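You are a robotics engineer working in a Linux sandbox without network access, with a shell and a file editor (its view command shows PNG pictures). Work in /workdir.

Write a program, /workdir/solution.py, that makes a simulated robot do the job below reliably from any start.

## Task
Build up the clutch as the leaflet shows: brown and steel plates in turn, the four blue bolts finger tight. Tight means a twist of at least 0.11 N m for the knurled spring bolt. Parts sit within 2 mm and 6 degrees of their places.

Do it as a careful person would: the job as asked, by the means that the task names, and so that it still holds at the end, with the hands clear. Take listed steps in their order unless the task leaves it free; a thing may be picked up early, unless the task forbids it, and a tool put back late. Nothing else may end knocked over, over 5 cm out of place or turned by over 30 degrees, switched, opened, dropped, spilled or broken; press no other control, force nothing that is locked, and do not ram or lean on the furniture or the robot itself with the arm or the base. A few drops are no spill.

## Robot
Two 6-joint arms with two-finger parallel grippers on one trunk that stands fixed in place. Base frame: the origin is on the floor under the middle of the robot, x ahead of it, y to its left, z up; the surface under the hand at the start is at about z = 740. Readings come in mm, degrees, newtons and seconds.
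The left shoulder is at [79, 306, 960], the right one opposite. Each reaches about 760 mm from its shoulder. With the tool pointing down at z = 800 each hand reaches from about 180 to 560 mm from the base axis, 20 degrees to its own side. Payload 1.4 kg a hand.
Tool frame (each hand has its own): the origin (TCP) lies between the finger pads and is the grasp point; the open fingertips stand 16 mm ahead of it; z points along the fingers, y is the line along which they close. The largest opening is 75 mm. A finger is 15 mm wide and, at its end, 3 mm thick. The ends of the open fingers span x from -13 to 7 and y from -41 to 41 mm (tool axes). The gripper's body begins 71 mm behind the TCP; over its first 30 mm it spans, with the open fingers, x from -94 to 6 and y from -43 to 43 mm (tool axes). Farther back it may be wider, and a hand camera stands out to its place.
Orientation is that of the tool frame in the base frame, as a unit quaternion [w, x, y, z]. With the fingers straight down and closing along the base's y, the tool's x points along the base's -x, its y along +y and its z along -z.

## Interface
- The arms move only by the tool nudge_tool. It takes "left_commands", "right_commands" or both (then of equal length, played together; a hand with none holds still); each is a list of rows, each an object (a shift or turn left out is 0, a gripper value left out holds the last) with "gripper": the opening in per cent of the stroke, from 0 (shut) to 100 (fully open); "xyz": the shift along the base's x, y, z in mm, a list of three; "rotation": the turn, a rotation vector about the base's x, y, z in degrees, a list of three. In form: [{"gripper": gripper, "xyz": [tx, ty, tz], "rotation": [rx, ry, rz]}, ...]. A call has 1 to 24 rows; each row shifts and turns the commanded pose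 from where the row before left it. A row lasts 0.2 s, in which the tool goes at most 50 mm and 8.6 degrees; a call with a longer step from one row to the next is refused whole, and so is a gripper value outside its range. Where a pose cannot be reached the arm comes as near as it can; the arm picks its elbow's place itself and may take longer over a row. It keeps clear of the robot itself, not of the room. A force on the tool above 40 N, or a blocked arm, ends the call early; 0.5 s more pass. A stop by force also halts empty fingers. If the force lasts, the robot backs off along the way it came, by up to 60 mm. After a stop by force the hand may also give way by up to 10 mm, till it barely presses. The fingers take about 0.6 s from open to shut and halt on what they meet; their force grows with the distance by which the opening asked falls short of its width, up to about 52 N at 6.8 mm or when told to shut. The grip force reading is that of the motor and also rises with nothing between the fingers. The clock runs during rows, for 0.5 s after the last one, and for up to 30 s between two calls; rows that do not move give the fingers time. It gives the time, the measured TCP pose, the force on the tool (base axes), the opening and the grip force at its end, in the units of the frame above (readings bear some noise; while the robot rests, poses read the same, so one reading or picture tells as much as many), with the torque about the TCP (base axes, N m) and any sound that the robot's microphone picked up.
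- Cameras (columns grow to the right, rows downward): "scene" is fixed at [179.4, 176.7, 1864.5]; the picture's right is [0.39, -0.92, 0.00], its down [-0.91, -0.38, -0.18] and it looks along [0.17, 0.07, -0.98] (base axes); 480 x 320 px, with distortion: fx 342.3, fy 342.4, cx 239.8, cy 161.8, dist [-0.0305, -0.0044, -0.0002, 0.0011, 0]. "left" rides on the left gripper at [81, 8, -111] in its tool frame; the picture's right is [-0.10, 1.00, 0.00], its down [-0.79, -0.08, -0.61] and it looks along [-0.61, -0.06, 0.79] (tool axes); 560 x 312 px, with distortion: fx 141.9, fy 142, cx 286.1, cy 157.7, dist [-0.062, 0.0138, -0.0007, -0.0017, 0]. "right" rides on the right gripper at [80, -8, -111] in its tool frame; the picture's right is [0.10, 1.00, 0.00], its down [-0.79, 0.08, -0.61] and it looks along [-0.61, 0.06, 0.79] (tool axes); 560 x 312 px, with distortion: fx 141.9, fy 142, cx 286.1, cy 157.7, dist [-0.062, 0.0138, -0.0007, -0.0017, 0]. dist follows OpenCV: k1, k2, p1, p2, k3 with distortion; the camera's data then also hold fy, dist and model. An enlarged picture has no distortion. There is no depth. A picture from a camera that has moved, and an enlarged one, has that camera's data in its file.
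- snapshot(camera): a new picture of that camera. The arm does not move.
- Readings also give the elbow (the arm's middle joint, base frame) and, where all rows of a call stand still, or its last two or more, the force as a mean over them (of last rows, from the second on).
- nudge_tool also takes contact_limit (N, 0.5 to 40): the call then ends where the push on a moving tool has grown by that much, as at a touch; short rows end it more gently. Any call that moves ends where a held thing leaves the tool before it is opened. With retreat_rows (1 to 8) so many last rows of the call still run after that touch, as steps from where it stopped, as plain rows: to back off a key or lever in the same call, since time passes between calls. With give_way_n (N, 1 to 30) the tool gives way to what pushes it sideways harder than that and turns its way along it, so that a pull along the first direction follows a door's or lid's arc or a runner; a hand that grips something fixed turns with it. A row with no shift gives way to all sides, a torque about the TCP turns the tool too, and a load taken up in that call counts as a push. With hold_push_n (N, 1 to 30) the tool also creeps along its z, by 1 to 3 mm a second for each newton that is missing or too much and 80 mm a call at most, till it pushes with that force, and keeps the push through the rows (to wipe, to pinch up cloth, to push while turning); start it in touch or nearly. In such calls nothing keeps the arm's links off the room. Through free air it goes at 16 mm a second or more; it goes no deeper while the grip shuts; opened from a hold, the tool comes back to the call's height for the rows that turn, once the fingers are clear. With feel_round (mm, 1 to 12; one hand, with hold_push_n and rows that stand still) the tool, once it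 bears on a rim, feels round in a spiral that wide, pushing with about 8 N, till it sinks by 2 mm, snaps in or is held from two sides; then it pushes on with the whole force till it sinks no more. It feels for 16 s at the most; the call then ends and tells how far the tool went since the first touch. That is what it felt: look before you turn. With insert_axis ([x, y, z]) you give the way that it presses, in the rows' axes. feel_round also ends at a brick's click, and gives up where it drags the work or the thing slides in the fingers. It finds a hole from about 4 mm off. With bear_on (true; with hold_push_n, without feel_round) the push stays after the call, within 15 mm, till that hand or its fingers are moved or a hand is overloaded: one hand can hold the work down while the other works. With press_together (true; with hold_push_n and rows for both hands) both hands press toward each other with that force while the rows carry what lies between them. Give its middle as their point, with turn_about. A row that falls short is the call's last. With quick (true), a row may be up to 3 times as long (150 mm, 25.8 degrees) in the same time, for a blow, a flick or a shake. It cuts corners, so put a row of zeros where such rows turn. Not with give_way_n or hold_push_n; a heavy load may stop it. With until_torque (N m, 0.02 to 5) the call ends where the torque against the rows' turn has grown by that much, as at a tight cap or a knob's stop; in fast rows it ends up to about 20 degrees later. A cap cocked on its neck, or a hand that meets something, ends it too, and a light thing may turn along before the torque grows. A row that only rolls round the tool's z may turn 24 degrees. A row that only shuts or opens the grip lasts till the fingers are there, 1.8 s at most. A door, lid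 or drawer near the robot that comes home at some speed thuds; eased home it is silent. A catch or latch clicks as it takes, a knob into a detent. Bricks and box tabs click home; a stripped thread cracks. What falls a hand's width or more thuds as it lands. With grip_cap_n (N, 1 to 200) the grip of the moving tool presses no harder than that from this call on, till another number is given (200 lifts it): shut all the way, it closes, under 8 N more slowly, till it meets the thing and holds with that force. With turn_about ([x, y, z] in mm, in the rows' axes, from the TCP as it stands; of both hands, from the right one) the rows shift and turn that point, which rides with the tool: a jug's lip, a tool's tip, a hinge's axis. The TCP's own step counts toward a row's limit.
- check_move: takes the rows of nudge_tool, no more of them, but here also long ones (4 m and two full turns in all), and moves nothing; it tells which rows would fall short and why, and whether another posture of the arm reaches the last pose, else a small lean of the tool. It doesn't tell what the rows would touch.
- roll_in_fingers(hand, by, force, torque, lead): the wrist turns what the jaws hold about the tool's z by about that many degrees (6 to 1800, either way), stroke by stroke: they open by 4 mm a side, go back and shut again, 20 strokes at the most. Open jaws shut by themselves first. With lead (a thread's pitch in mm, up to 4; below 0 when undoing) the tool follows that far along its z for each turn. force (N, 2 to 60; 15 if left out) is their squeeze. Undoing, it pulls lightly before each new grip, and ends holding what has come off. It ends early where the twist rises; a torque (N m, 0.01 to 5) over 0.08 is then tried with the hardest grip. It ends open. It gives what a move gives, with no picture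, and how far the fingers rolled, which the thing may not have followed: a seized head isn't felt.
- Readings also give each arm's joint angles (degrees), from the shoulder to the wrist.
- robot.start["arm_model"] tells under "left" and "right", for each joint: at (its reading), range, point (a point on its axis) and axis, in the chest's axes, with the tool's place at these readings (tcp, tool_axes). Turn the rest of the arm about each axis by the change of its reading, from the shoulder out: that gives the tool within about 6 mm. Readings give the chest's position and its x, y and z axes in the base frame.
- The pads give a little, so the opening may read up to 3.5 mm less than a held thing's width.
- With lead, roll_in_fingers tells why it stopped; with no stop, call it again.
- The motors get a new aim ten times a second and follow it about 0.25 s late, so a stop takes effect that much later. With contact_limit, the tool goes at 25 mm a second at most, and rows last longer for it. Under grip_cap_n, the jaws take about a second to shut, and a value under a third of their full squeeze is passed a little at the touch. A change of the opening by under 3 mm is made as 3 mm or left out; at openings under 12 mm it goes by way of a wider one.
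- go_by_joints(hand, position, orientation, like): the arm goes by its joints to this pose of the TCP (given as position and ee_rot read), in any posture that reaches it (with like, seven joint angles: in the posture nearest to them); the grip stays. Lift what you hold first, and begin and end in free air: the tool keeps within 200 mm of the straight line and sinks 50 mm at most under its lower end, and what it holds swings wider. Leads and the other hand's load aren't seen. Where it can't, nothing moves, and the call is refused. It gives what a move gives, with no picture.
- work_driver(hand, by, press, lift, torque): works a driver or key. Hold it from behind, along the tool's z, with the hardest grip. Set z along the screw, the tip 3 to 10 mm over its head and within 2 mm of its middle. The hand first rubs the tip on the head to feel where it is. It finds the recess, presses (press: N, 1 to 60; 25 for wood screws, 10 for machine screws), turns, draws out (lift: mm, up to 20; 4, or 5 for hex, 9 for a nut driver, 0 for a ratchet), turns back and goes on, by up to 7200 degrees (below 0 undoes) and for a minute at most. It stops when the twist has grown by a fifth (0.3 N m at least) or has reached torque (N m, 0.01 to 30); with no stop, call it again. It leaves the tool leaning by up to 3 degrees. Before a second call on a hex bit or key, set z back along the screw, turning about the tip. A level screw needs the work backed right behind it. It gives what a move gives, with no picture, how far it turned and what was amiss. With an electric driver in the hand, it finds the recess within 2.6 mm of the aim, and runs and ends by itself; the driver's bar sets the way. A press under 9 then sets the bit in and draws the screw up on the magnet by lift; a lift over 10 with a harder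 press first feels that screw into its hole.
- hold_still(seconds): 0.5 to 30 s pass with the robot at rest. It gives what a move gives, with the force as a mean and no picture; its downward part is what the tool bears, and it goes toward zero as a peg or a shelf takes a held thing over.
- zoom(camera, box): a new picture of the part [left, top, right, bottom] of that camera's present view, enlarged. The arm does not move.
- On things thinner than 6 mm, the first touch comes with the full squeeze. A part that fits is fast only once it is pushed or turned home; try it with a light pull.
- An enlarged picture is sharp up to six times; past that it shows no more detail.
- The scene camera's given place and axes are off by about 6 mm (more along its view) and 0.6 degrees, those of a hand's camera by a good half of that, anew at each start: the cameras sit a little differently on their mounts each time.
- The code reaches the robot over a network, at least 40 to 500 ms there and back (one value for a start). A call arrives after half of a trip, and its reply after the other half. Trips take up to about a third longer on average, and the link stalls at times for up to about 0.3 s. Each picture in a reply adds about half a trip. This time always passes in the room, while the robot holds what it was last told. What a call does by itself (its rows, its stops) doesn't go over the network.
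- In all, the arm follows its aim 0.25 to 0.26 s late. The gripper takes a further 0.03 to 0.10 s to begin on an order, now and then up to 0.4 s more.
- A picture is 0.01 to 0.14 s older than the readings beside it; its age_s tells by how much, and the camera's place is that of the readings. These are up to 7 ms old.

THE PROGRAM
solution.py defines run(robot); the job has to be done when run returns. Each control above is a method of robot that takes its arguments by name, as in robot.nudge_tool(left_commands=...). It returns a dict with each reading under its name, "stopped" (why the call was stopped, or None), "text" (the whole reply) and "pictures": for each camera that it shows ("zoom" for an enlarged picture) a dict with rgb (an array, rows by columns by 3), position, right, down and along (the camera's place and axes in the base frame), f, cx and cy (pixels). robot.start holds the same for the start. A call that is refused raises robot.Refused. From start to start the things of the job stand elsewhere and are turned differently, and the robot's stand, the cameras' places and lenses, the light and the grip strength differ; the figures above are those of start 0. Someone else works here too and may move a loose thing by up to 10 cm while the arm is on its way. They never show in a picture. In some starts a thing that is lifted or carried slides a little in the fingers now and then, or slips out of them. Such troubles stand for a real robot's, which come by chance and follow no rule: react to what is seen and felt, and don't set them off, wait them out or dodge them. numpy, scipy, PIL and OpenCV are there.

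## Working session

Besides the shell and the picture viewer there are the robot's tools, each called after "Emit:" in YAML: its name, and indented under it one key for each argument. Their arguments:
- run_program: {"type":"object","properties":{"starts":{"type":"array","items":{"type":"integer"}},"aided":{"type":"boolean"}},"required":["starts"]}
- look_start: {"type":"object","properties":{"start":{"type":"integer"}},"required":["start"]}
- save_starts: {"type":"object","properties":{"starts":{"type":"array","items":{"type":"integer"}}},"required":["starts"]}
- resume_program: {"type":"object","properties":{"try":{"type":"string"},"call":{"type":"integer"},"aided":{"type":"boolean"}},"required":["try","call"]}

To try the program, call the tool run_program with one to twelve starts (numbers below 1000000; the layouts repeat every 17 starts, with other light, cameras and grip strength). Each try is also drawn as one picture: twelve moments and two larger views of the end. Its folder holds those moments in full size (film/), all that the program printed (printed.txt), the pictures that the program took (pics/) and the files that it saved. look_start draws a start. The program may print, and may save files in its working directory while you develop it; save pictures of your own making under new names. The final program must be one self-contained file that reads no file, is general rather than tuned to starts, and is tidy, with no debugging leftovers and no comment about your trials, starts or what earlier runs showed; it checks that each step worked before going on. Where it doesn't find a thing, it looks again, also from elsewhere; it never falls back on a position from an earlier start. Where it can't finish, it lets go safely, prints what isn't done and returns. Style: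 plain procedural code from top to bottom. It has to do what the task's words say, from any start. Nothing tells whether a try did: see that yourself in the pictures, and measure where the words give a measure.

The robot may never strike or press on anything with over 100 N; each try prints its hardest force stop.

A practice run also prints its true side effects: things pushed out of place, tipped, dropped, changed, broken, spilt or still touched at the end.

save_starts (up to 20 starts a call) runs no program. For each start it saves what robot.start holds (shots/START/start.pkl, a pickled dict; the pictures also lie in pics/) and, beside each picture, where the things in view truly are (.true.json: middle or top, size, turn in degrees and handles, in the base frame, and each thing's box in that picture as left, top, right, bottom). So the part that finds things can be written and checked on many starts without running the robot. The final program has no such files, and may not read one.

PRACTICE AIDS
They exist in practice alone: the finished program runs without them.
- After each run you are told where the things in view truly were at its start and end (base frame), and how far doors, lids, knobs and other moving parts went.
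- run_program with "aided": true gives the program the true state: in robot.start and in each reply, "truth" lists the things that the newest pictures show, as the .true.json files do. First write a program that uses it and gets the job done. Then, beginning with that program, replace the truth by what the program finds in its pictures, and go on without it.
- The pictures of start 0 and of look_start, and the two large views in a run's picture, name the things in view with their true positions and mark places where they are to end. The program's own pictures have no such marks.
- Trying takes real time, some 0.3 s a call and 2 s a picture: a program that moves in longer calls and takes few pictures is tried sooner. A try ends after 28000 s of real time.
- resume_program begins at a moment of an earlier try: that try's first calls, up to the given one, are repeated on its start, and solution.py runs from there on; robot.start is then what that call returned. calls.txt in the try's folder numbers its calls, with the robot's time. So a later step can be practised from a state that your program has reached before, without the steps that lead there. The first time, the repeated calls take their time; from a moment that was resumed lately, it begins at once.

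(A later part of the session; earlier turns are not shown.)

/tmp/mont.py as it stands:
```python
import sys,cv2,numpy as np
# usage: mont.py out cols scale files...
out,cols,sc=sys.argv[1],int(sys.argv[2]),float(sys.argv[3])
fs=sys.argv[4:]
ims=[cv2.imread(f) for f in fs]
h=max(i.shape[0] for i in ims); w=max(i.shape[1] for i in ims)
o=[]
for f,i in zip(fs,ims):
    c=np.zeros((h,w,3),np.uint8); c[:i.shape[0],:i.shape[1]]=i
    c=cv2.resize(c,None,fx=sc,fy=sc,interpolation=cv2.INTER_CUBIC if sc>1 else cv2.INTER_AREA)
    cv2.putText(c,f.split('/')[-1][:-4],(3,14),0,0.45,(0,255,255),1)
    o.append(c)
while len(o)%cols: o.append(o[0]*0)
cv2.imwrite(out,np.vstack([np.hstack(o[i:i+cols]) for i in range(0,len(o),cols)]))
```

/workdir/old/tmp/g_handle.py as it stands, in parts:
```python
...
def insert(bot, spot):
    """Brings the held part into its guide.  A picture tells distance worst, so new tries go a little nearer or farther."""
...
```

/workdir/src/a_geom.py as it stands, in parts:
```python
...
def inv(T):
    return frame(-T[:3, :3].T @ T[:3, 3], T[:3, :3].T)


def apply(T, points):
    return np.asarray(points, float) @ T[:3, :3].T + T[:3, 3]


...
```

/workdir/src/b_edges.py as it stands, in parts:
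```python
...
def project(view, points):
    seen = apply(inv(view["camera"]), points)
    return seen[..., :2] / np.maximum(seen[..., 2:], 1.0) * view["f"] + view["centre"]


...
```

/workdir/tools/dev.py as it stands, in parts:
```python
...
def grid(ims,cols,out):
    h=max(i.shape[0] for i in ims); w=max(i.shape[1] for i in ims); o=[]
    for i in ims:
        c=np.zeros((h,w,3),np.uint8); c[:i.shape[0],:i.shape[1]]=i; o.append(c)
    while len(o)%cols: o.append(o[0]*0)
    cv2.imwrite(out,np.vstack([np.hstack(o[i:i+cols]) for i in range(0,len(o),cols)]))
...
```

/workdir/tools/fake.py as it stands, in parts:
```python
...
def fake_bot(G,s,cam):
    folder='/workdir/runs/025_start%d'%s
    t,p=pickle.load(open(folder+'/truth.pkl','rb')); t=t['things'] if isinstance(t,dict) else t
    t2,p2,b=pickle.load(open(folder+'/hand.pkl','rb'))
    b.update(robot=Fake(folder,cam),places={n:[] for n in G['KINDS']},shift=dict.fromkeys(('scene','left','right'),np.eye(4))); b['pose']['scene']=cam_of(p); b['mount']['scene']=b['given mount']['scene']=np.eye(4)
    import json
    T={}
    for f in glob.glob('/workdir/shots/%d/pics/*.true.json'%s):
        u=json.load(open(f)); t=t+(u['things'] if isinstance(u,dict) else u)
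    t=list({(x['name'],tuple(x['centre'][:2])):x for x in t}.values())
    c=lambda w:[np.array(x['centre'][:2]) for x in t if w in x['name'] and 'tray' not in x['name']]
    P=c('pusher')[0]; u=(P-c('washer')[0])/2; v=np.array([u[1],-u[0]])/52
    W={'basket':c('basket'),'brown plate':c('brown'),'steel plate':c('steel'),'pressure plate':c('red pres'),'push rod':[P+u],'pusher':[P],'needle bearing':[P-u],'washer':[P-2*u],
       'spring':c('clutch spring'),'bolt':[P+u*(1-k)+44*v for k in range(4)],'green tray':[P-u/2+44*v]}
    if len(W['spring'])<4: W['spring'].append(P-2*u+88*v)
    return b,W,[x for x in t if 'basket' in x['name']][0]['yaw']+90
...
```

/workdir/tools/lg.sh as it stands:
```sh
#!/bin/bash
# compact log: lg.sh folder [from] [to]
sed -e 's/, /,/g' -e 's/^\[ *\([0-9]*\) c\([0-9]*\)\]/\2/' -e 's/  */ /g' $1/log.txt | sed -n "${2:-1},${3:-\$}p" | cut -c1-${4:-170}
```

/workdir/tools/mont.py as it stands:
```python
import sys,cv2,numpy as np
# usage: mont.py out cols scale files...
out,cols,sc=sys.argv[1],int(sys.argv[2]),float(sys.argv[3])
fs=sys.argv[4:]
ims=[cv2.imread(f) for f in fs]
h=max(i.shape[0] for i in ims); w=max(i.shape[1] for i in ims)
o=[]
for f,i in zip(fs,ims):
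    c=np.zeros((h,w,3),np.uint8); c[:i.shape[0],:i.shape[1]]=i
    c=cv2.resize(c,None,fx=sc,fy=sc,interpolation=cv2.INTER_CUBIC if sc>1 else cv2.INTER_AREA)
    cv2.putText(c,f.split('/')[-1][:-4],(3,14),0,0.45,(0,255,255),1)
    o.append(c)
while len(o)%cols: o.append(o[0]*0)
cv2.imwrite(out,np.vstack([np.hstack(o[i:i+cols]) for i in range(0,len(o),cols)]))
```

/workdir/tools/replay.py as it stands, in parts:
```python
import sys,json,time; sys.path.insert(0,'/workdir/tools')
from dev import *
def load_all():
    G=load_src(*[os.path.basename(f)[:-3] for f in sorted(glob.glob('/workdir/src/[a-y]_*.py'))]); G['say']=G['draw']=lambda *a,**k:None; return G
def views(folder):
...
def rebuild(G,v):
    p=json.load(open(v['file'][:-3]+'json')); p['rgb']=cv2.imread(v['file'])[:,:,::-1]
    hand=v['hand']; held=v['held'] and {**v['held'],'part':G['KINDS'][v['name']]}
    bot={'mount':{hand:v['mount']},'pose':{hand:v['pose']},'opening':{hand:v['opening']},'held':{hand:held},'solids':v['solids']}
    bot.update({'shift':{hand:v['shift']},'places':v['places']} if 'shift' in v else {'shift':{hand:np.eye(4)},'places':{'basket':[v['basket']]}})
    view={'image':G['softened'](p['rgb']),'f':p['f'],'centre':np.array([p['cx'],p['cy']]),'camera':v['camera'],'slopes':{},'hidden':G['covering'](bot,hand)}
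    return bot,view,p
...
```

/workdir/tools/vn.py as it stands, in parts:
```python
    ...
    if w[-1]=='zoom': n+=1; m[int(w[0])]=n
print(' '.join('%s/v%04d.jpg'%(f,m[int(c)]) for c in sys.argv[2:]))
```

View /tmp/a.png

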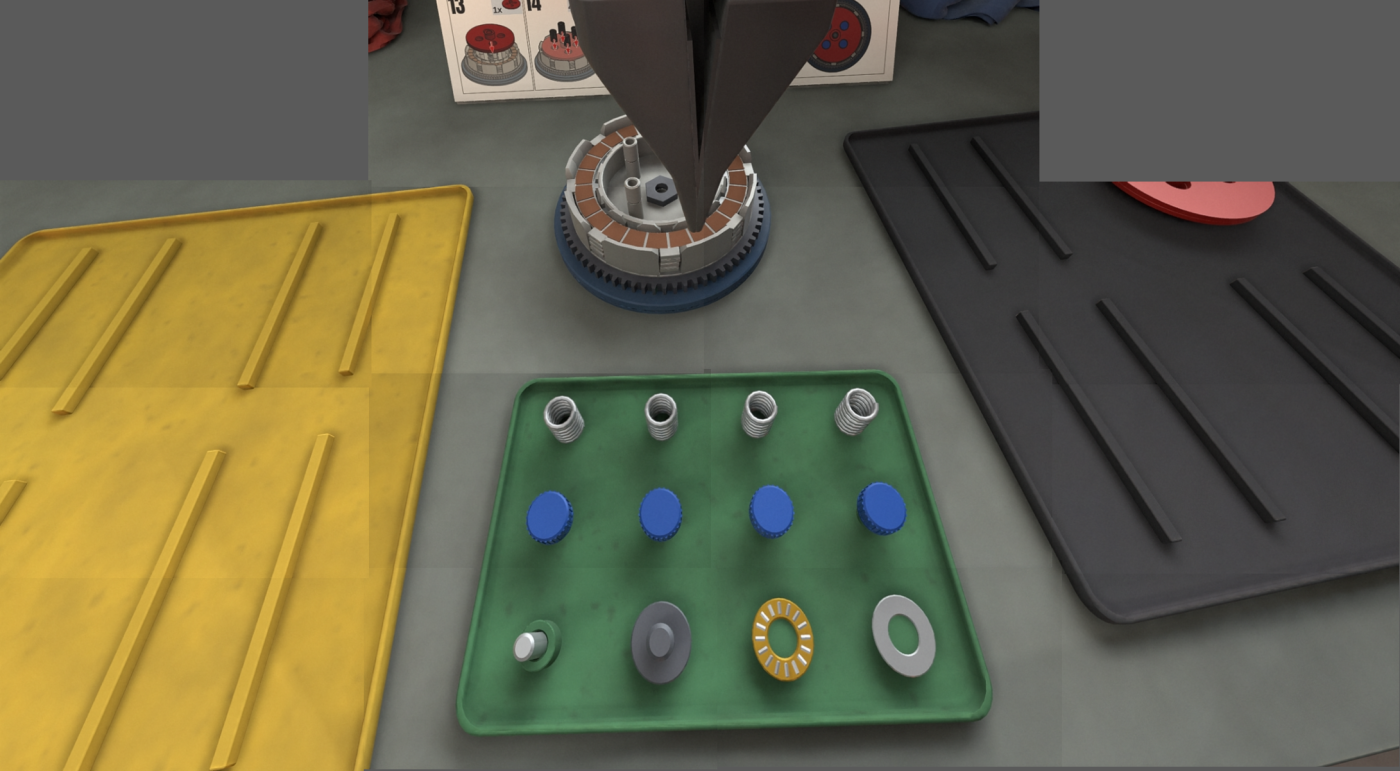

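```bash
cd /workdir; python3 tools/mont.py /tmp/a.png 2 0.8 runs/026_start0/v0198.jpg runs/026_start0/v0214.jpg runs/026_start0/v0234.jpg runs/026_start0/v0257.jpg; for s in 5 6 16; do echo == $s; tools/lg.sh runs/026_start$s | grep -n -e TROUBLE -e FALLEN -e 'NOT SEAT' -e CRASH -e GAVE -e TEXT -e STOP -e SEAT -e DONE| cut -c1-110; done
```

```text
== 5
40:54 SEAT brown plate 0.98 [0.21,-0.12,-0.46,-0.17,-0.25,-0.05]
42:55 DONE 1 brown plate real 107 cpu 16
65:76 SEAT steel plate 0.88 [0.04,0.36,-0.16,-0.19,-0.36,-0.55]
67:77 DONE 2 steel plate real 159 cpu 17
94:103 SEAT brown plate 0.99 [0.08,0.1,-0.52,-0.17,-0.17,-0.15]
96:104 DONE 3 brown plate real 215 cpu 19
119:126 SEAT steel plate 0.26 [-0.89,1.39,0.91,-0.29,-0.07,1.1]
120:126 NOT SEATED steel plate
122:127 DONE 4 steel plate real 265 cpu 21
147:151 SEAT brown plate 0.15 [0.31,-0.42,-0.09,-0.82,0.52,-0.7]
148:151 NOT SEATED brown plate
150:152 DONE 5 brown plate real 333 cpu 22
153:154 TROUBLE steel plate the steel plate is no longer where it stood
158:188 TROUBLE steel plate the steel plate is no longer where it stood
163:222 TROUBLE steel plate the steel plate is no longer where it stood
168:256 TROUBLE steel plate the steel plate is no longer where it stood
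173:290 TROUBLE steel plate the steel plate is no longer where it stood
174:291 GAVE UP steel plate
== 6
40:56 SEAT brown plate 0.95 [0.04,0.07,-0.43,-0.13,-0.24,-0.2]
42:57 DONE 1 brown plate real 115 cpu 16
65:79 SEAT steel plate 0.87 [-0.6,0.46,0.19,-0.2,-0.12,-0.19]
67:80 DONE 2 steel plate real 174 cpu 18
90:102 SEAT brown plate 0.98 [0.45,0.45,-0.31,-0.23,-0.24,0.04]
92:103 DONE 3 brown plate real 224 cpu 19
115:124 SEAT steel plate 0.84 [0.09,0.55,0.02,-0.15,-0.08,-0.84]
117:125 DONE 4 steel plate real 276 cpu 20
140:147 SEAT brown plate 0.97 [-0.37,0.54,0.03,0.1,-0.2,0.1]
142:148 DONE 5 brown plate real 329 cpu 22
165:170 SEAT steel plate 0.98 [-0.1,-0.32,0.12,0.0,-0.0,-0.19]
167:171 DONE 6 steel plate real 391 cpu 23
193:194 SEAT brown plate 0.97 [0.21,0.43,-0.4,-0.16,-0.21,-0.02]
195:195 DONE 7 brown plate real 450 cpu 25
245:237 SEAT push rod 0.79 [-0.1,-0.16,0.04,-0.03,-0.15,0.0]
247:238 DONE 8 push rod real 553 cpu 34
280:266 SEAT pusher 0.85 [-0.29,0.33,-0.28,0.04,-0.17,0.0]
282:267 DONE 9 pusher real 669 cpu 39
291:270 TROUBLE needle bearing the needle bearing is no longer where it stood
317:291 TROUBLE needle bearing the needle bearing is no longer where it stood
343:312 TROUBLE needle bearing the needle bearing is no longer where it stood
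369:333 TROUBLE needle bearing the needle bearing is no longer where it stood
395:354 TROUBLE needle bearing the needle bearing is no longer where it stood
396:355 GAVE UP needle bearing
== 16
45:58 SEAT brown plate 0.94 [0.22,-0.73,0.02,-0.13,-0.18,-0.05]
47:59 DONE 1 brown plate real 109 cpu 17
70:80 SEAT steel plate 0.9 [-0.09,0.7,0.13,0.01,0.05,0.27]
72:81 DONE 2 steel plate real 154 cpu 19
95:103 SEAT brown plate 0.92 [0.16,-0.65,-0.01,-0.07,-0.11,0.3]
97:104 DONE 3 brown plate real 200 cpu 20
100:109 TROUBLE steel plate the steel plate is no longer where it stood
163:174 SEAT steel plate 0.87 [-0.62,0.44,0.14,-0.05,-0.01,-0.47]
165:175 DONE 4 steel plate real 372 cpu 25
193:201 SEAT brown plate 0.86 [0.42,-0.31,0.05,-0.07,-0.07,0.35]
195:202 DONE 5 brown plate real 433 cpu 27
252:291 SEAT steel plate 0.96 [-0.72,0.32,0.17,0.03,0.05,0.59]
254:292 DONE 6 steel plate real 618 cpu 33
280:315 SEAT brown plate 0.91 [0.54,0.04,-0.08,-0.07,-0.06,0.04]
282:316 DONE 7 brown plate real 700 cpu 35
344:365 SEAT push rod 0.81 [0.01,-0.02,0.06,-0.07,0.2,0.0]
346:366 DONE 8 push rod real 868 cpu 47
368:381 TROUBLE pusher the basket is lost from sight
383:397 SEAT pusher 0.9 [-0.04,-0.25,0.05,0.29,0.24,0.0]
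385:398 DONE 9 pusher real 989 cpu 53
429:432 SEAT needle bearing 1.0 [-0.04,0.03,-0.17,-0.6,-0.1,0.0]
431:433 DONE 10 needle bearing real 1120 cpu 58
548:523 SEAT washer 1.0 [0.78,0.34,0.59,-0.33,0.3,0.0]
550:524 DONE 11 washer real 1500 cpu 68
609:590 SEAT pressure plate 0.98 [0.41,-0.6,-0.17,0.04,0.07,-0.06]
611:591 DONE 12 pressure plate real 1682 cpu 76
654:625 SEAT spring 0.79 [0.0,-0.24,0.51,0.01,-0.41,-0.02]
656:626 DONE 13 spring real 1796 cpu 81
670:633 TROUBLE spring the spring is lost from sight
684:641 TROUBLE spring the spring is lost from sight
698:649 TROUBLE spring the spring is lost from sight
712:657 TROUBLE spring the spring is lost from sight
726:665 TROUBLE spring the spring is lost from sight
727:666 GAVE UP spring
```

View /tmp/a.png

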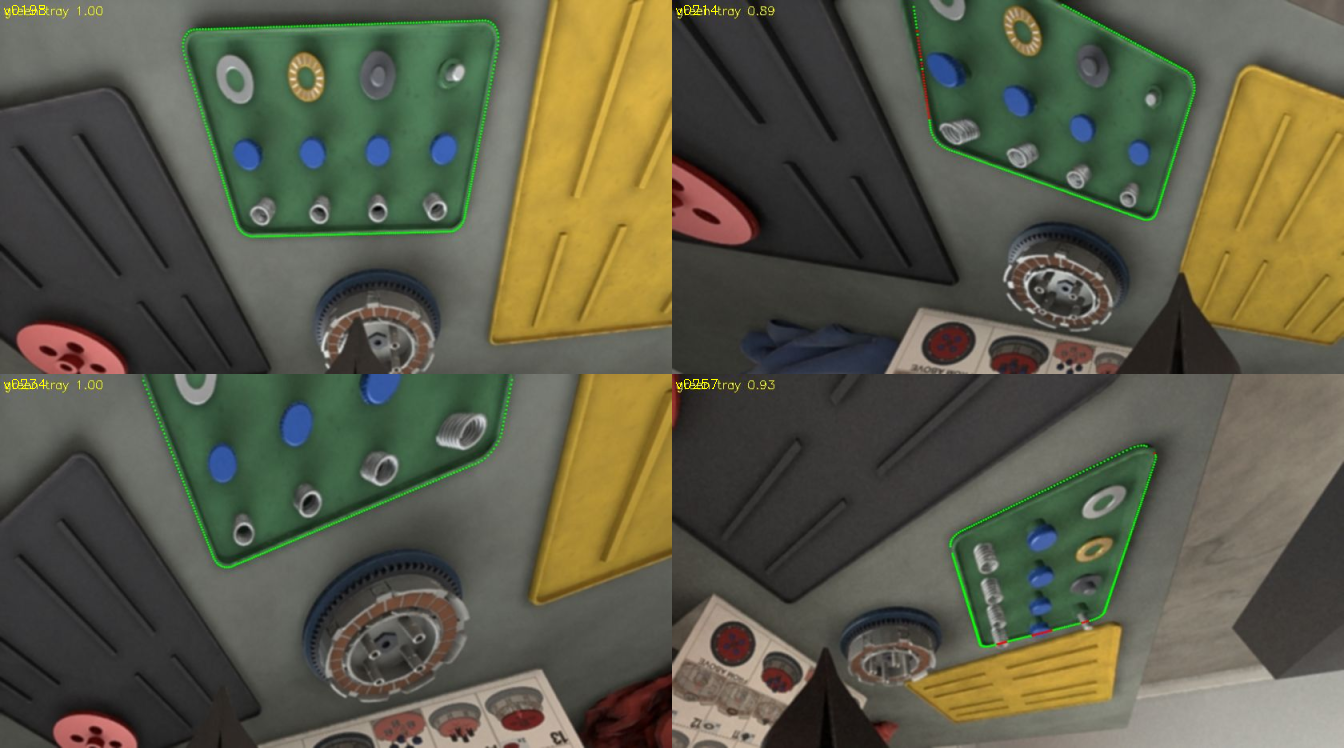

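```bash
cd /workdir; tools/lg.sh runs/026_start5 97 160; echo; tools/lg.sh runs/026_start6 283 320 130
```

```text
104 plan left steel plate 20 -12.3 36.68
106 find left steel plate 1 [1.0,0.2,0.18,0.18]
106 found steel plate [-13.04,2.77,-13.26,0.22,1.37,-0.69] 1 False
106 plan left steel plate 20 -12.98 35.95
109 part 1.0 [2.46,2.27,0.06,0.01,0.05,0.04]
109 steer 0.0 aside [-1.74,-3.79,0.27] above 12.21 turn 0.18 pressed 0.0
111 part 1.0 [0.1,-0.36,-0.05,0.0,0.08,-0.06]
111 steer 0.0 aside [-0.1,-0.64,0.04] above -0.59 turn 0.23 pressed 0.0
112 grip 11.8 54.9 [0.14,0.64,0.68,-0.05,0.17,-0.14]
114 held 0.97 [2.8,-0.62,0.54,0.1,-0.0,2.44] 11.8
114 bring left steel plate 0 7.07 [-0.39,36.57,96.88,27.67,85.33,-4.79]
116 basket 0.95 [-1.55,-0.9,-2.53,-0.3,0.38,-0.7]
117 held 0.97 [1.35,-0.29,0.02,0.25,-0.03,1.33] 11.4
119 basket 0.84 
119 held 0.97 [1.06,-0.25,0.05,0.31,-0.04,0.98] 11.4
119 steer 3.5 aside [0.36,-2.31,0.12] above 11.87 turn 0.65 pressed 0.0
121 basket 0.86 
121 held 0.93 [0.89,-0.23,-0.0,0.35,-0.08,0.77] 11.4
121 steer 3.5 aside [-0.61,-0.53,0.04] above 2.85 turn 0.8 pressed 0.0
123 basket 0.89 
123 lower 0.0 aside [-1.03,-0.41,0.05] above 1.71 turn 0.83 [-2.5,-0.4,3.7]
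126 basket 0.87 
126 SEAT steel plate 0.26 [-0.89,1.39,0.91,-0.29,-0.07,1.1]
126 NOT SEATED steel plate
127 TRUE steel plate [491.0,241.0] -81.0 [(-1.0,-3.0,[773.0,806.0],11),(0.0,0.0,[773.0,775.0],0)]
127 DONE 4 steel plate real 265 cpu 21
127 plan left brown plate 16 24.68 38.6
129 find left brown plate 1 [0.91]
129 found brown plate [12.48,-0.86,13.2,-0.25,-1.48,0.12] 1 False
129 plan left brown plate 16 24.81 38.77
132 part 1.0 [1.03,1.74,0.28,-0.09,0.04,-0.02]
132 steer 0.0 aside [-1.36,-1.06,0.07] above 11.04 turn 0.21 pressed 0.0
134 part 0.97 [0.19,0.02,-0.06,-0.04,0.06,-0.02]
134 steer 0.0 aside [-0.73,-1.14,0.06] above 1.34 turn 0.19 pressed 0.0
136 part 0.96 [-0.26,0.4,-0.19,-0.04,0.08,0.04]
136 steer 0.0 aside [-0.33,-1.0,0.05] above -1.25 turn 0.36 pressed 0.0
137 grip 17.1 55.1 [0.36,1.0,1.59,0.35,-0.09,-0.04]
139 held 0.96 [0.12,-0.13,0.44,0.58,-0.11,-0.34] 17.1
139 bring left brown plate 0 14.94 [13.31,43.42,82.66,39.81,92.5,24.88]
141 basket 0.87 [-4.11,2.51,-5.96,0.32,0.55,0.05]
142 held 0.93 [0.62,-0.38,0.54,0.68,-0.25,-0.49] 17.1
144 basket 0.77 
144 held 0.97 [0.64,-0.39,0.67,0.68,-0.29,-0.48] 17.1
144 steer 3.5 aside [-0.61,-1.19,0.08] above 12.02 turn 0.31 pressed 0.0
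146 basket 0.83 
146 held 0.98 [0.63,-0.39,0.64,0.69,-0.28,-0.49] 17.1
146 steer 3.5 aside [0.35,-0.62,0.01] above 4.57 turn 0.47 pressed 0.0
148 basket 0.87 
148 lower -2.0 aside [0.49,-0.38,-0.0] above -0.38 turn 0.39 [-0.6,-0.6,3.5]
151 basket 0.93 
151 SEAT brown plate 0.15 [0.31,-0.42,-0.09,-0.82,0.52,-0.7]
151 NOT SEATED brown plate
152 TRUE brown plate [491.0,241.0] -81.0 [(0.0,-1.0,[784.0,800.0],4),(0.0,0.0,[775.0,778.0],0),(0.0,0.0,[770.0,773.0],0)]
152 DONE 5 brown plate real 333 cpu 22
152 plan left steel plate 20 -12.66 57.07
154 find left steel plate 0 [0.24,0.18]
154 TROUBLE steel plate the steel plate is no longer where it stood
185 find scene steel plate 1 [1.0,0.47,0.19,0.26]
185 noted steel plate [321.27,-154.36,738.58] 0.14 0.23
185 plan left steel plate 20 -12.66 57.07
188 find left steel plate 0 [0.23,0.15]
188 TROUBLE steel plate the steel plate is no longer where it stood
219 find scene steel plate 1 [1.0,0.47,0.19,0.27]
219 noted steel plate [321.27,-154.36,738.56] 0.14 0.22

267 plan left needle bearing 16 -23.1 56.07
269 green tray 0.82 [-1.56,14.87,-7.78,0.1,0.67,0.42]
270 find left push rod 0 []
270 find left pusher 0 []
270 find left needle bearing 0 [0.0,0.0,0.0,0.35,0.0]
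270 find left washer 1 [1.0,1.0,0.28,0.39,0.0]
270 find left spring 0 [0.2,0.13,0.15,0.15,0.21,0.18]
270 find left bolt 3 [0.98,1.0,1.0,0.32,0.34,0.18,0.17,0.4]
270 TROUBLE needle bearing the needle bearing is no longer where it stood
273 green tray 0.98 [-2.95,0.63,3.35,0.72,-0.26,-0.49]
288 find left push rod 0 []
288 find left pusher 0 []
288 find left needle bearing 1 [1.0,0.0,0.0,0.0]
288 find left washer 1 [0.0,1.0,0.36,0.41]
288 find left spring 4 [0.8,0.81,0.8,0.84,0.22,0.19,0.28,0.23]
288 find left bolt 4 [0.99,0.99,1.0,0.95,0.0,0.0,0.27,0.4]
288 noted needle bearing [320.4,188.76,751.56] -0.0 0.1
288 noted washer [321.26,136.54,749.89] -0.0 0.26
288 noted spring [412.19,152.99,744.2] 119.52 0.39
288 noted spring [406.19,292.79,746.57] -60.21 0.44
288 noted spring [406.31,241.37,746.43] -120.2 0.46
288 noted spring [420.84,208.94,745.76] -120.19 0.58
288 noted bolt [364.44,137.67,759.52] 0.83 0.42
288 noted bolt [363.44,189.5,761.1] 1.19 0.49
288 noted bolt [362.86,240.91,761.57] 1.23 0.61
288 noted bolt [362.25,292.24,761.78] -0.04 0.53
288 plan left needle bearing 16 -23.18 55.68
290 green tray 0.81 [3.48,-0.5,-4.29,-0.67,0.27,0.57]
291 find left push rod 0 []
291 find left pusher 0 []
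291 find left needle bearing 0 [0.0,0.0,0.0,0.39,0.0]
291 find left washer 1 [1.0,1.0,0.23,0.0,0.28]
291 find left spring 0 [0.16,0.17]
291 find left bolt 3 [1.0,1.0,1.0,0.28,0.21,0.15,0.3,0.15]
291 TROUBLE needle bearing the needle bearing is no longer where it stood
294 green tray 0.97 [-3.46,0.95,4.24,0.69,-0.2,-0.49]
309 find left push rod 0 []
309 find left pusher 0 []
```

```bash
cd /workdir; cat > tools/pz.py <<'E'
# pz.py out cols scale folder call call ...   montage of the zoom pictures of these calls (turned upright), overlays if there are any
import sys; sys.path.insert(0,'/workdir/tools')
from replay import *
out,cols,sc=sys.argv[1],int(sys.argv[2]),float(sys.argv[3]); ims=[]
for a in sys.argv[4:]:
    if not a.rstrip('p').isdigit(): folder='/workdir/runs/'+a; V={v['call']:v for v in views(folder)}; continue
    c=int(a.rstrip('p')); f='%s/v%04d.jpg'%(folder,c)
    im=cv2.imread(f if os.path.exists(f) and not a.endswith('p') else V[c]['file']); im=cv2.resize(im,(int(840*sc),int(468*sc)),interpolation=cv2.INTER_CUBIC)
    if V[c]['hand']!='scene': im=im[::-1,::-1].copy()
    cv2.putText(im,folder[-9:]+' %d'%c,(4,16),0,.5,(0,255,255),1); ims.append(im)
grid(ims,cols,out)
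E
python3 tools/pz.py /tmp/a.png 2 0.8 026_start5 121 123 126p 154 026_start6 269 270
```

```text
(no output)
```

View /tmp/a.png

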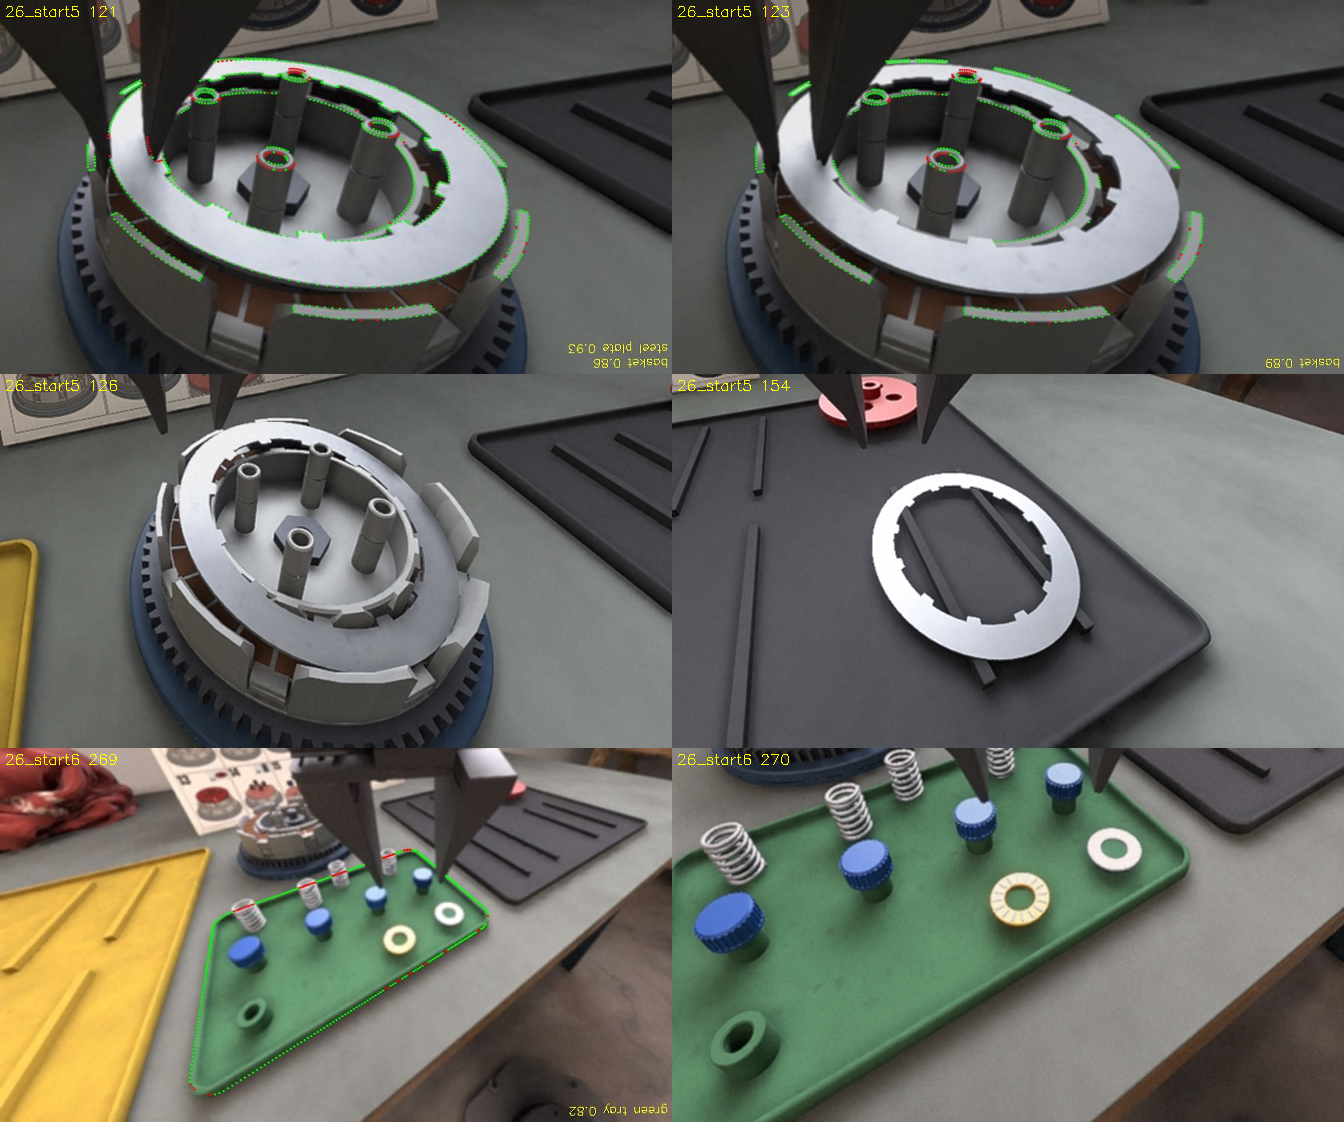

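```bash
cd /workdir; tools/lg.sh runs/026_start16 98 125 130; echo ...;  tools/lg.sh runs/026_start16 360 369 130; echo ...; tools/lg.sh runs/026_start16 432 548 130 | grep -v -e find -e 'basket 0'; echo; tools/lg.sh runs/026_start16 657 672 130
```

```text
106 plan right steel plate 36 15.2 42.19
109 find right steel plate 0 [0.39,0.33]
109 TROUBLE steel plate the steel plate is no longer where it stood
110 plan right steel plate 8 -14.85 13.52
112 find right steel plate 1 [1.0,0.21]
112 found steel plate [-4.02,-9.7,-0.35,-2.54,-4.76,-0.22] 1 False
112 plan right steel plate 8 -15.12 14.9
114 part 0.99 [-3.46,1.32,2.27,-0.11,-0.19,-0.09]
114 steer 0.0 aside [4.72,0.15,0.45] above 8.84 turn 0.37 pressed 0.0
116 part 0.99 [-1.3,0.48,-0.06,-0.07,-0.16,-0.03]
116 steer 0.0 aside [0.96,0.03,0.09] above -1.06 turn 0.5 pressed 0.0
117 grip 11.2 55.6 [-0.71,0.16,1.25,0.12,-0.4,-0.28]
119 held 0.95 [-0.23,0.31,0.02,0.27,0.01,-0.03] 11.2
119 bring right steel plate 30 5.05 [6.6,51.1,80.2,40.99,89.3,-8.7]
121 green tray 0.9 [3.57,3.1,-3.16,-0.2,-5.55,-0.33]
122 held 0.94 [0.06,0.06,0.2,0.17,-0.02,-0.08] 11.2
124 green tray 0.66 
125 held 0.95 [0.1,0.05,0.08,0.18,-0.03,-0.09] 11.2
125 steer 3.5 aside [0.25,-6.96,0.14] above 15.8 turn 0.72 pressed 0.0
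127 green tray 0.83 
128 held 0.95 [0.1,0.05,0.15,0.17,-0.02,-0.09] 11.2
128 steer 3.5 aside [6.75,4.94,0.5] above 5.81 turn 0.52 pressed 0.0
130 green tray 0.83 
131 held 0.95 [0.1,0.05,0.04,0.15,-0.01,-0.1] 11.2
131 steer 3.5 aside [0.55,0.04,0.05] above 11.21 turn 0.28 pressed 0.0
133 green tray 0.85 
134 held 0.95 [0.32,0.05,0.11,0.1,-0.04,-0.1] 11.2
134 steer 3.5 aside [0.9,-0.42,0.09] above 2.29 turn 0.45 pressed 0.0
...
373 steer 0.0 aside [-1.69,-0.47,0.05] above -0.8 turn 0.23 pressed 0.0
375 part 0.76 [0.77,0.49,-0.16,0.06,-0.06,0.01]
375 steer 0.0 aside [-1.04,-0.38,0.04] above 1.16 turn 0.33 pressed 1.81
376 grip 10.0 56.2 [1.15,-0.34,-1.18,-0.2,-0.24,-0.13]
378 held 0.74 [-0.75,0.5,0.49,0.64,-0.28,-0.02] 10.0
378 bring left pusher 350 39.71 [20.91,60.75,67.93,2.03,72.52,-9.25]
380 basket 0.38 [5.12,-9.44,8.81,2.28,-0.46,1.29]
381 basket 0.42 [4.35,-8.63,8.82,2.69,-0.53,1.94]
381 TROUBLE pusher the basket is lost from sight
382 bring left pusher 350 39.71 [20.91,60.75,67.93,2.03,72.52,-9.25]
...
433 plan left washer 48 -38.38 136.61
435 green tray 0.86 [-4.14,8.13,-12.18,0.47,0.97,-0.29]
436 found washer [0.48,-0.17,-0.21,-0.77,-0.67,0.0] 3 True
436 plan left washer 48 -38.67 131.4
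438 part 0.96 [3.67,0.08,0.44,0.02,0.18,0.0]
438 steer 0.0 aside [-3.2,-2.32,0.18] above 11.19 turn 1.44 pressed 0.0
440 part 0.98 [0.61,-0.14,0.38,0.01,0.12,0.0]
440 steer 0.0 aside [-1.16,0.16,0.01] above -0.18 turn 0.24 pressed 0.0
441 grip 24.5 56.2 [0.78,-0.88,0.17,-0.19,0.06,0.12]
443 held 0.97 [-0.84,-0.5,0.1,-1.41,1.09,0.0] 24.5
443 bring left washer 10 87.81 [24.61,60.68,65.61,7.3,89.03,0.44]
447 held 0.83 [0.09,-0.37,0.22,-1.31,1.1,-0.0] 24.5
449 held 0.86 [-0.11,-0.31,0.32,-1.25,1.05,0.0] 24.5
449 steer 3.5 aside [0.9,-2.14,0.1] above 13.12 turn 0.1 pressed 0.0
451 held 0.94 [-0.29,0.03,0.45,-0.95,0.61,-0.0] 24.5
451 steer 3.5 aside [-1.02,-0.07,0.01] above 2.05 turn 0.47 pressed 0.0
453 held 0.96 [-0.28,-0.06,0.38,-1.31,0.97,-0.0] 24.5
453 steer 3.5 aside [-1.96,-0.62,0.05] above 0.64 turn 0.62 pressed 0.0
455 held 0.88 [-0.08,-0.31,0.28,-1.23,1.1,-0.0] 24.5
455 steer 3.5 aside [1.25,0.41,-0.03] above 6.07 turn 0.49 pressed 3.04
457 held 0.79 [-0.09,-0.29,0.31,-1.22,0.9,0.0] 24.5
457 steer 3.5 aside [0.03,1.44,-0.07] above 3.78 turn 0.33 pressed 0.0
459 held 1.0 [-0.35,0.0,0.36,-1.32,1.17,-0.0] 24.5
459 steer 3.5 aside [0.14,-0.93,0.05] above 2.59 turn 0.4 pressed 0.0
461 lower -2.5 aside [1.25,-0.89,0.03] above -0.16 turn 0.07 [-0.2,-0.1,2.8]
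463 lower -5.5 aside [4.12,-0.43,-0.03] above -0.68 turn 0.97 [-0.9,-0.6,2.9]
465 held 0.89 [-0.15,-0.25,0.32,-1.25,1.03,0.0] 24.5
465 steer 3.5 aside [2.08,-0.84,0.02] above 5.19 turn 0.41 pressed 0.0
467 held 1.0 [-0.2,-0.15,0.34,-1.28,1.0,-0.0] 24.5
467 steer 3.5 aside [-0.88,0.54,-0.02] above 0.52 turn 0.55 pressed 0.0
469 held 0.99 [-0.14,-0.33,0.3,-1.24,1.22,-0.0] 24.5
469 steer 3.5 aside [-0.91,0.06,0.0] above 3.23 turn 0.61 pressed 0.0
471 held 0.87 [-0.13,-0.33,0.28,-1.25,1.16,0.0] 24.5
471 steer 3.5 aside [0.24,-0.1,0.0] above 3.96 turn 0.44 pressed 0.0
473 lower -2.5 aside [-0.25,-0.14,0.01] above 0.04 turn 0.35 [-0.1,0.9,2.4]
475 lower -5.5 aside [2.54,-0.03,-0.02] above -0.31 turn 0.57 [-1.7,1.5,3.1]
477 held 0.83 [-0.11,-0.33,0.31,-1.29,1.08,0.0] 24.5
477 steer 3.5 aside [-1.42,0.03,0.01] above 4.2 turn 0.35 pressed 0.0
479 held 0.83 [-0.15,-0.23,0.32,-1.28,0.98,0.0] 24.5
479 steer 3.5 aside [-0.37,-0.9,0.05] above 4.26 turn 0.34 pressed 0.0
481 held 0.89 [-0.19,-0.18,0.33,-1.18,0.9,0.0] 24.5
481 steer 3.5 aside [0.38,-0.3,0.01] above 4.67 turn 0.55 pressed 0.0
483 lower -2.5 aside [2.73,-0.24,-0.02] above -0.24 turn 0.55 [-1.5,0.3,1.9]
485 lower -5.5 aside [5.34,-0.21,-0.05] above -0.5 turn 1.05 [-3.7,1.1,4.3]
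487 held 0.99 [-0.19,-0.26,0.26,-1.41,1.29,-0.0] 24.5
487 steer 3.5 aside [1.29,-0.48,0.01] above 2.63 turn 0.58 pressed 0.0
489 held 0.87 [-0.11,-0.26,0.28,-1.25,1.03,-0.0] 24.5
489 steer 3.5 aside [1.1,0.28,-0.03] above 4.87 turn 0.14 pressed 1.78
491 held 0.91 [-0.37,0.11,0.42,-0.95,0.72,-0.0] 24.5
491 steer 3.5 aside [-0.39,-0.42,0.02] above 1.84 turn 0.77 pressed 0.0
493 lower -2.5 aside [1.3,-0.43,0.01] above -0.05 turn 0.66 [0.7,-0.6,1.6]
495 lower -5.5 aside [3.53,-0.3,-0.02] above -0.29 turn 0.97 [1.0,-0.6,2.9]
497 held 0.83 [-0.14,-0.33,0.28,-1.34,1.33,0.0] 24.5
497 steer 3.5 aside [1.21,0.34,-0.03] above 3.65 turn 0.45 pressed 0.0
499 held 0.84 [-0.16,-0.18,0.31,-1.21,0.93,0.0] 24.5
499 steer 3.5 aside [0.6,0.13,-0.01] above 4.62 turn 0.49 pressed 0.0
501 lower -2.5 aside [1.71,0.19,-0.03] above -0.09 turn 0.75 [0.1,0.2,1.7]
503 lower -5.5 aside [4.01,0.2,-0.06] above -0.31 turn 1.47 [-1.1,-1.0,4.1]
505 held 0.85 [-0.09,-0.29,0.31,-1.26,0.94,0.0] 24.5
505 steer 3.5 aside [-1.81,-0.68,0.05] above 4.41 turn 0.29 pressed 0.0
507 held 0.95 [-0.27,-0.12,0.26,-1.44,1.43,-0.0] 24.5
507 steer 3.5 aside [-0.95,-0.91,0.05] above 2.93 turn 0.46 pressed 0.0
509 held 1.0 [-0.14,-0.3,0.27,-1.28,1.23,-0.0] 24.5
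509 steer 3.5 aside [-0.73,1.51,-0.07] above 2.43 turn 0.46 pressed 0.0
511 held 0.87 [-0.11,-0.29,0.27,-1.27,1.11,0.0] 24.5
511 steer 3.5 aside [-0.05,-1.08,0.06] above 5.43 turn 0.37 pressed 2.03
513 held 1.0 [-0.18,-0.19,0.29,-1.38,1.15,-0.0] 24.5
513 steer 3.5 aside [-0.4,0.07,0.0] above 2.11 turn 0.47 pressed 0.0
515 lower -2.5 aside [4.31,-0.1,-0.04] above -0.37 turn 0.4 [-6.0,2.3,2.8]
517 lower -5.5 aside [5.12,-0.24,-0.04] above -2.23 turn 0.57 [-0.1,0.3,1.5]
519 lower -8.5 aside [4.75,-0.22,-0.04] above -6.07 turn 0.58 [-3.9,2.3,2.8]
523 SEAT washer 1.0 [0.78,0.34,0.59,-0.33,0.3,0.0]

626 plan left spring 52 -33.91 87.86
628 green tray 0.85 [-4.26,3.79,-6.85,0.6,0.71,-0.1]
629 find left push rod 0 []
629 find left pusher 0 []
629 find left needle bearing 0 []
629 find left washer 0 []
629 find left spring 2 [0.89,0.86,0.47]
629 find left bolt 1 [0.88,0.3,0.61,0.52,0.45,0.27,0.43,0.38]
629 found spring [1.51,0.66,2.52,0.81,1.14,60.41] 3 True
629 plan left spring 52 -28.59 87.87
631 part 0.56 [2.7,-2.06,0.25,-0.51,0.16,-0.0]
631 steer 0.0 aside [-0.97,-3.26,0.18] above 20.81 turn 1.72 pressed 0.0
633 part 0.31 [1.09,-8.55,-0.49,0.08,0.11,0.0]
633 TROUBLE spring the spring is lost from sight
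634 plan left spring 52 -34.02 87.47
636 green tray 0.87 [0.61,1.76,0.33,-0.12,0.28,-0.04]
```

```bash
cd /workdir; python3 tools/pz.py /tmp/a.png 3 0.6 026_start16 109 124 380 471 475 519 629 631 633
```

```text
(no output)
```

View /tmp/a.png

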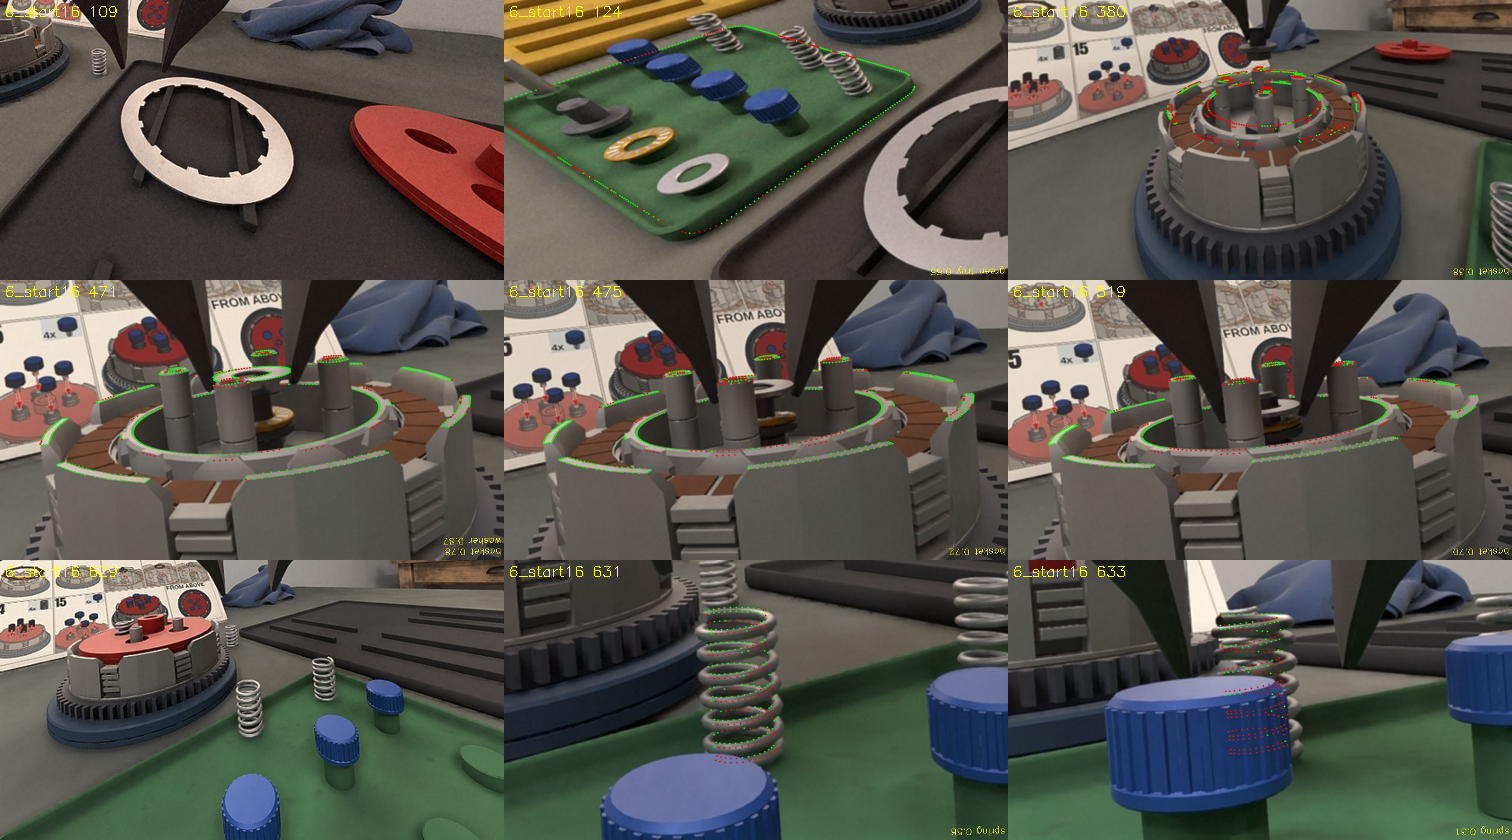

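```bash
cd /workdir; tools/lg.sh runs/026_start16 399 430 130 | grep -v -e find -e 'basket 0'; python3 tools/pz.py /tmp/a.png 3 0.6 026_start16 440 443 447 471p 473p 475p 513p 515p 517p
```

```text
405 steer 0.0 aside [-0.4,0.77,-0.04] above -0.11 turn 0.47 pressed 0.0
406 grip 24.5 56.3 [-0.21,-0.87,0.11,0.04,-0.06,0.46]
408 held 0.88 [0.3,-0.86,0.34,2.79,-1.7,-0.0] 24.5
408 bring left needle bearing 15 87.04 [24.01,60.33,66.71,5.88,88.6,7.03]
412 held 0.78 [0.59,-0.78,0.57,2.81,-1.57,-0.0] 24.5
414 held 0.91 [0.36,-0.46,0.56,2.84,-1.52,-0.0] 24.5
414 steer 3.5 aside [-1.78,-0.69,0.06] above 11.95 turn 1.78 pressed 0.0
416 held 0.95 [0.11,-0.02,0.64,2.61,-1.55,-0.0] 24.5
416 steer 3.5 aside [-1.13,-2.56,0.14] above 1.17 turn 0.51 pressed 0.0
418 held 0.92 [0.35,-0.42,0.57,2.85,-1.56,-0.0] 24.5
418 steer 3.5 aside [2.19,1.65,-0.11] above 6.15 turn 0.23 pressed 3.2
420 held 0.82 [0.21,0.11,0.8,3.2,-2.39,0.0] 24.5
420 steer 3.5 aside [-1.14,0.85,-0.03] above 2.31 turn 0.95 pressed 0.0
422 held 0.96 [0.28,-0.45,0.57,2.79,-1.65,0.0] 24.5
422 steer 3.5 aside [0.91,-0.82,0.03] above 4.6 turn 0.36 pressed 0.0
424 held 0.94 [0.12,0.04,0.68,2.74,-1.74,0.0] 24.5
424 steer 3.5 aside [-0.27,0.3,-0.01] above 2.86 turn 0.23 pressed 0.0
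426 lower -2.5 aside [1.64,0.19,-0.03] above -0.11 turn 1.05 [2.4,-1.0,1.2]
428 lower -5.5 aside [1.45,0.19,-0.03] above -3.74 turn 0.95 [-5.1,1.4,1.7]
432 SEAT needle bearing 1.0 [-0.04,0.03,-0.17,-0.6,-0.1,0.0]
433 TRUE needle bearing [639.0,27.0] -86.0 [(-1.0,1.0,[786.0,789.0],0)]
```

View /tmp/a.png

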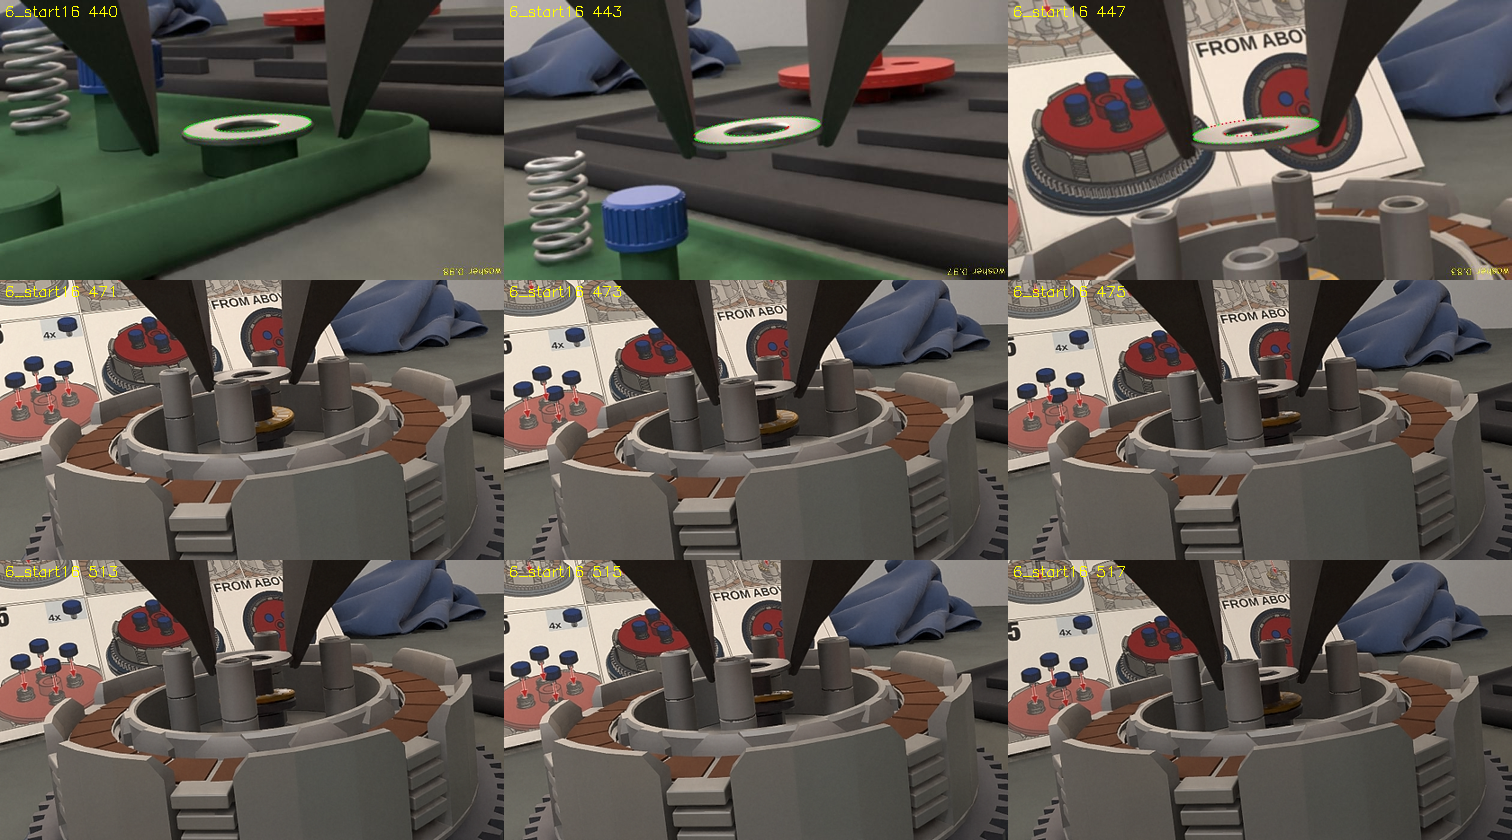

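```bash
cd /workdir; cat > /tmp/r2.py <<'E'
import sys; sys.path.insert(0,'/workdir/tools')
from replay import *
G=load_all(); globals().update(G)
V={v['call']:v for v in views('runs/026_start16')}; ims=[]
for c,c2 in((440,443),(443,443),(405,408),(408,408)):
    bot,view,p=rebuild(G,V[c]); h=V[c2]['held']; T=V[c]['pose']@h['pose']
    u=project(view,T[:3,3]).astype(int); im=p['rgb'][max(0,u[1]-45):u[1]+45,u[0]-105:u[0]+105][::-1,::-1,::-1]
    ims.append(cv2.resize(im,None,fx=3.5,fy=3.5,interpolation=cv2.INTER_CUBIC)); print(view['f'],apply(inv(T),view['camera'][:3,3]))
grid(ims,2,'/tmp/a.png')
E
python3 /tmp/r2.py
```

```text
841.0 [-110.64918157  103.50251483   27.80540937]
841.0 [-110.64918157  103.50251483   27.80540937]
835.4 [-109.36690286  103.75642807   27.69889096]
841.0 [-109.36690286  103.75642807   27.69889096]
```

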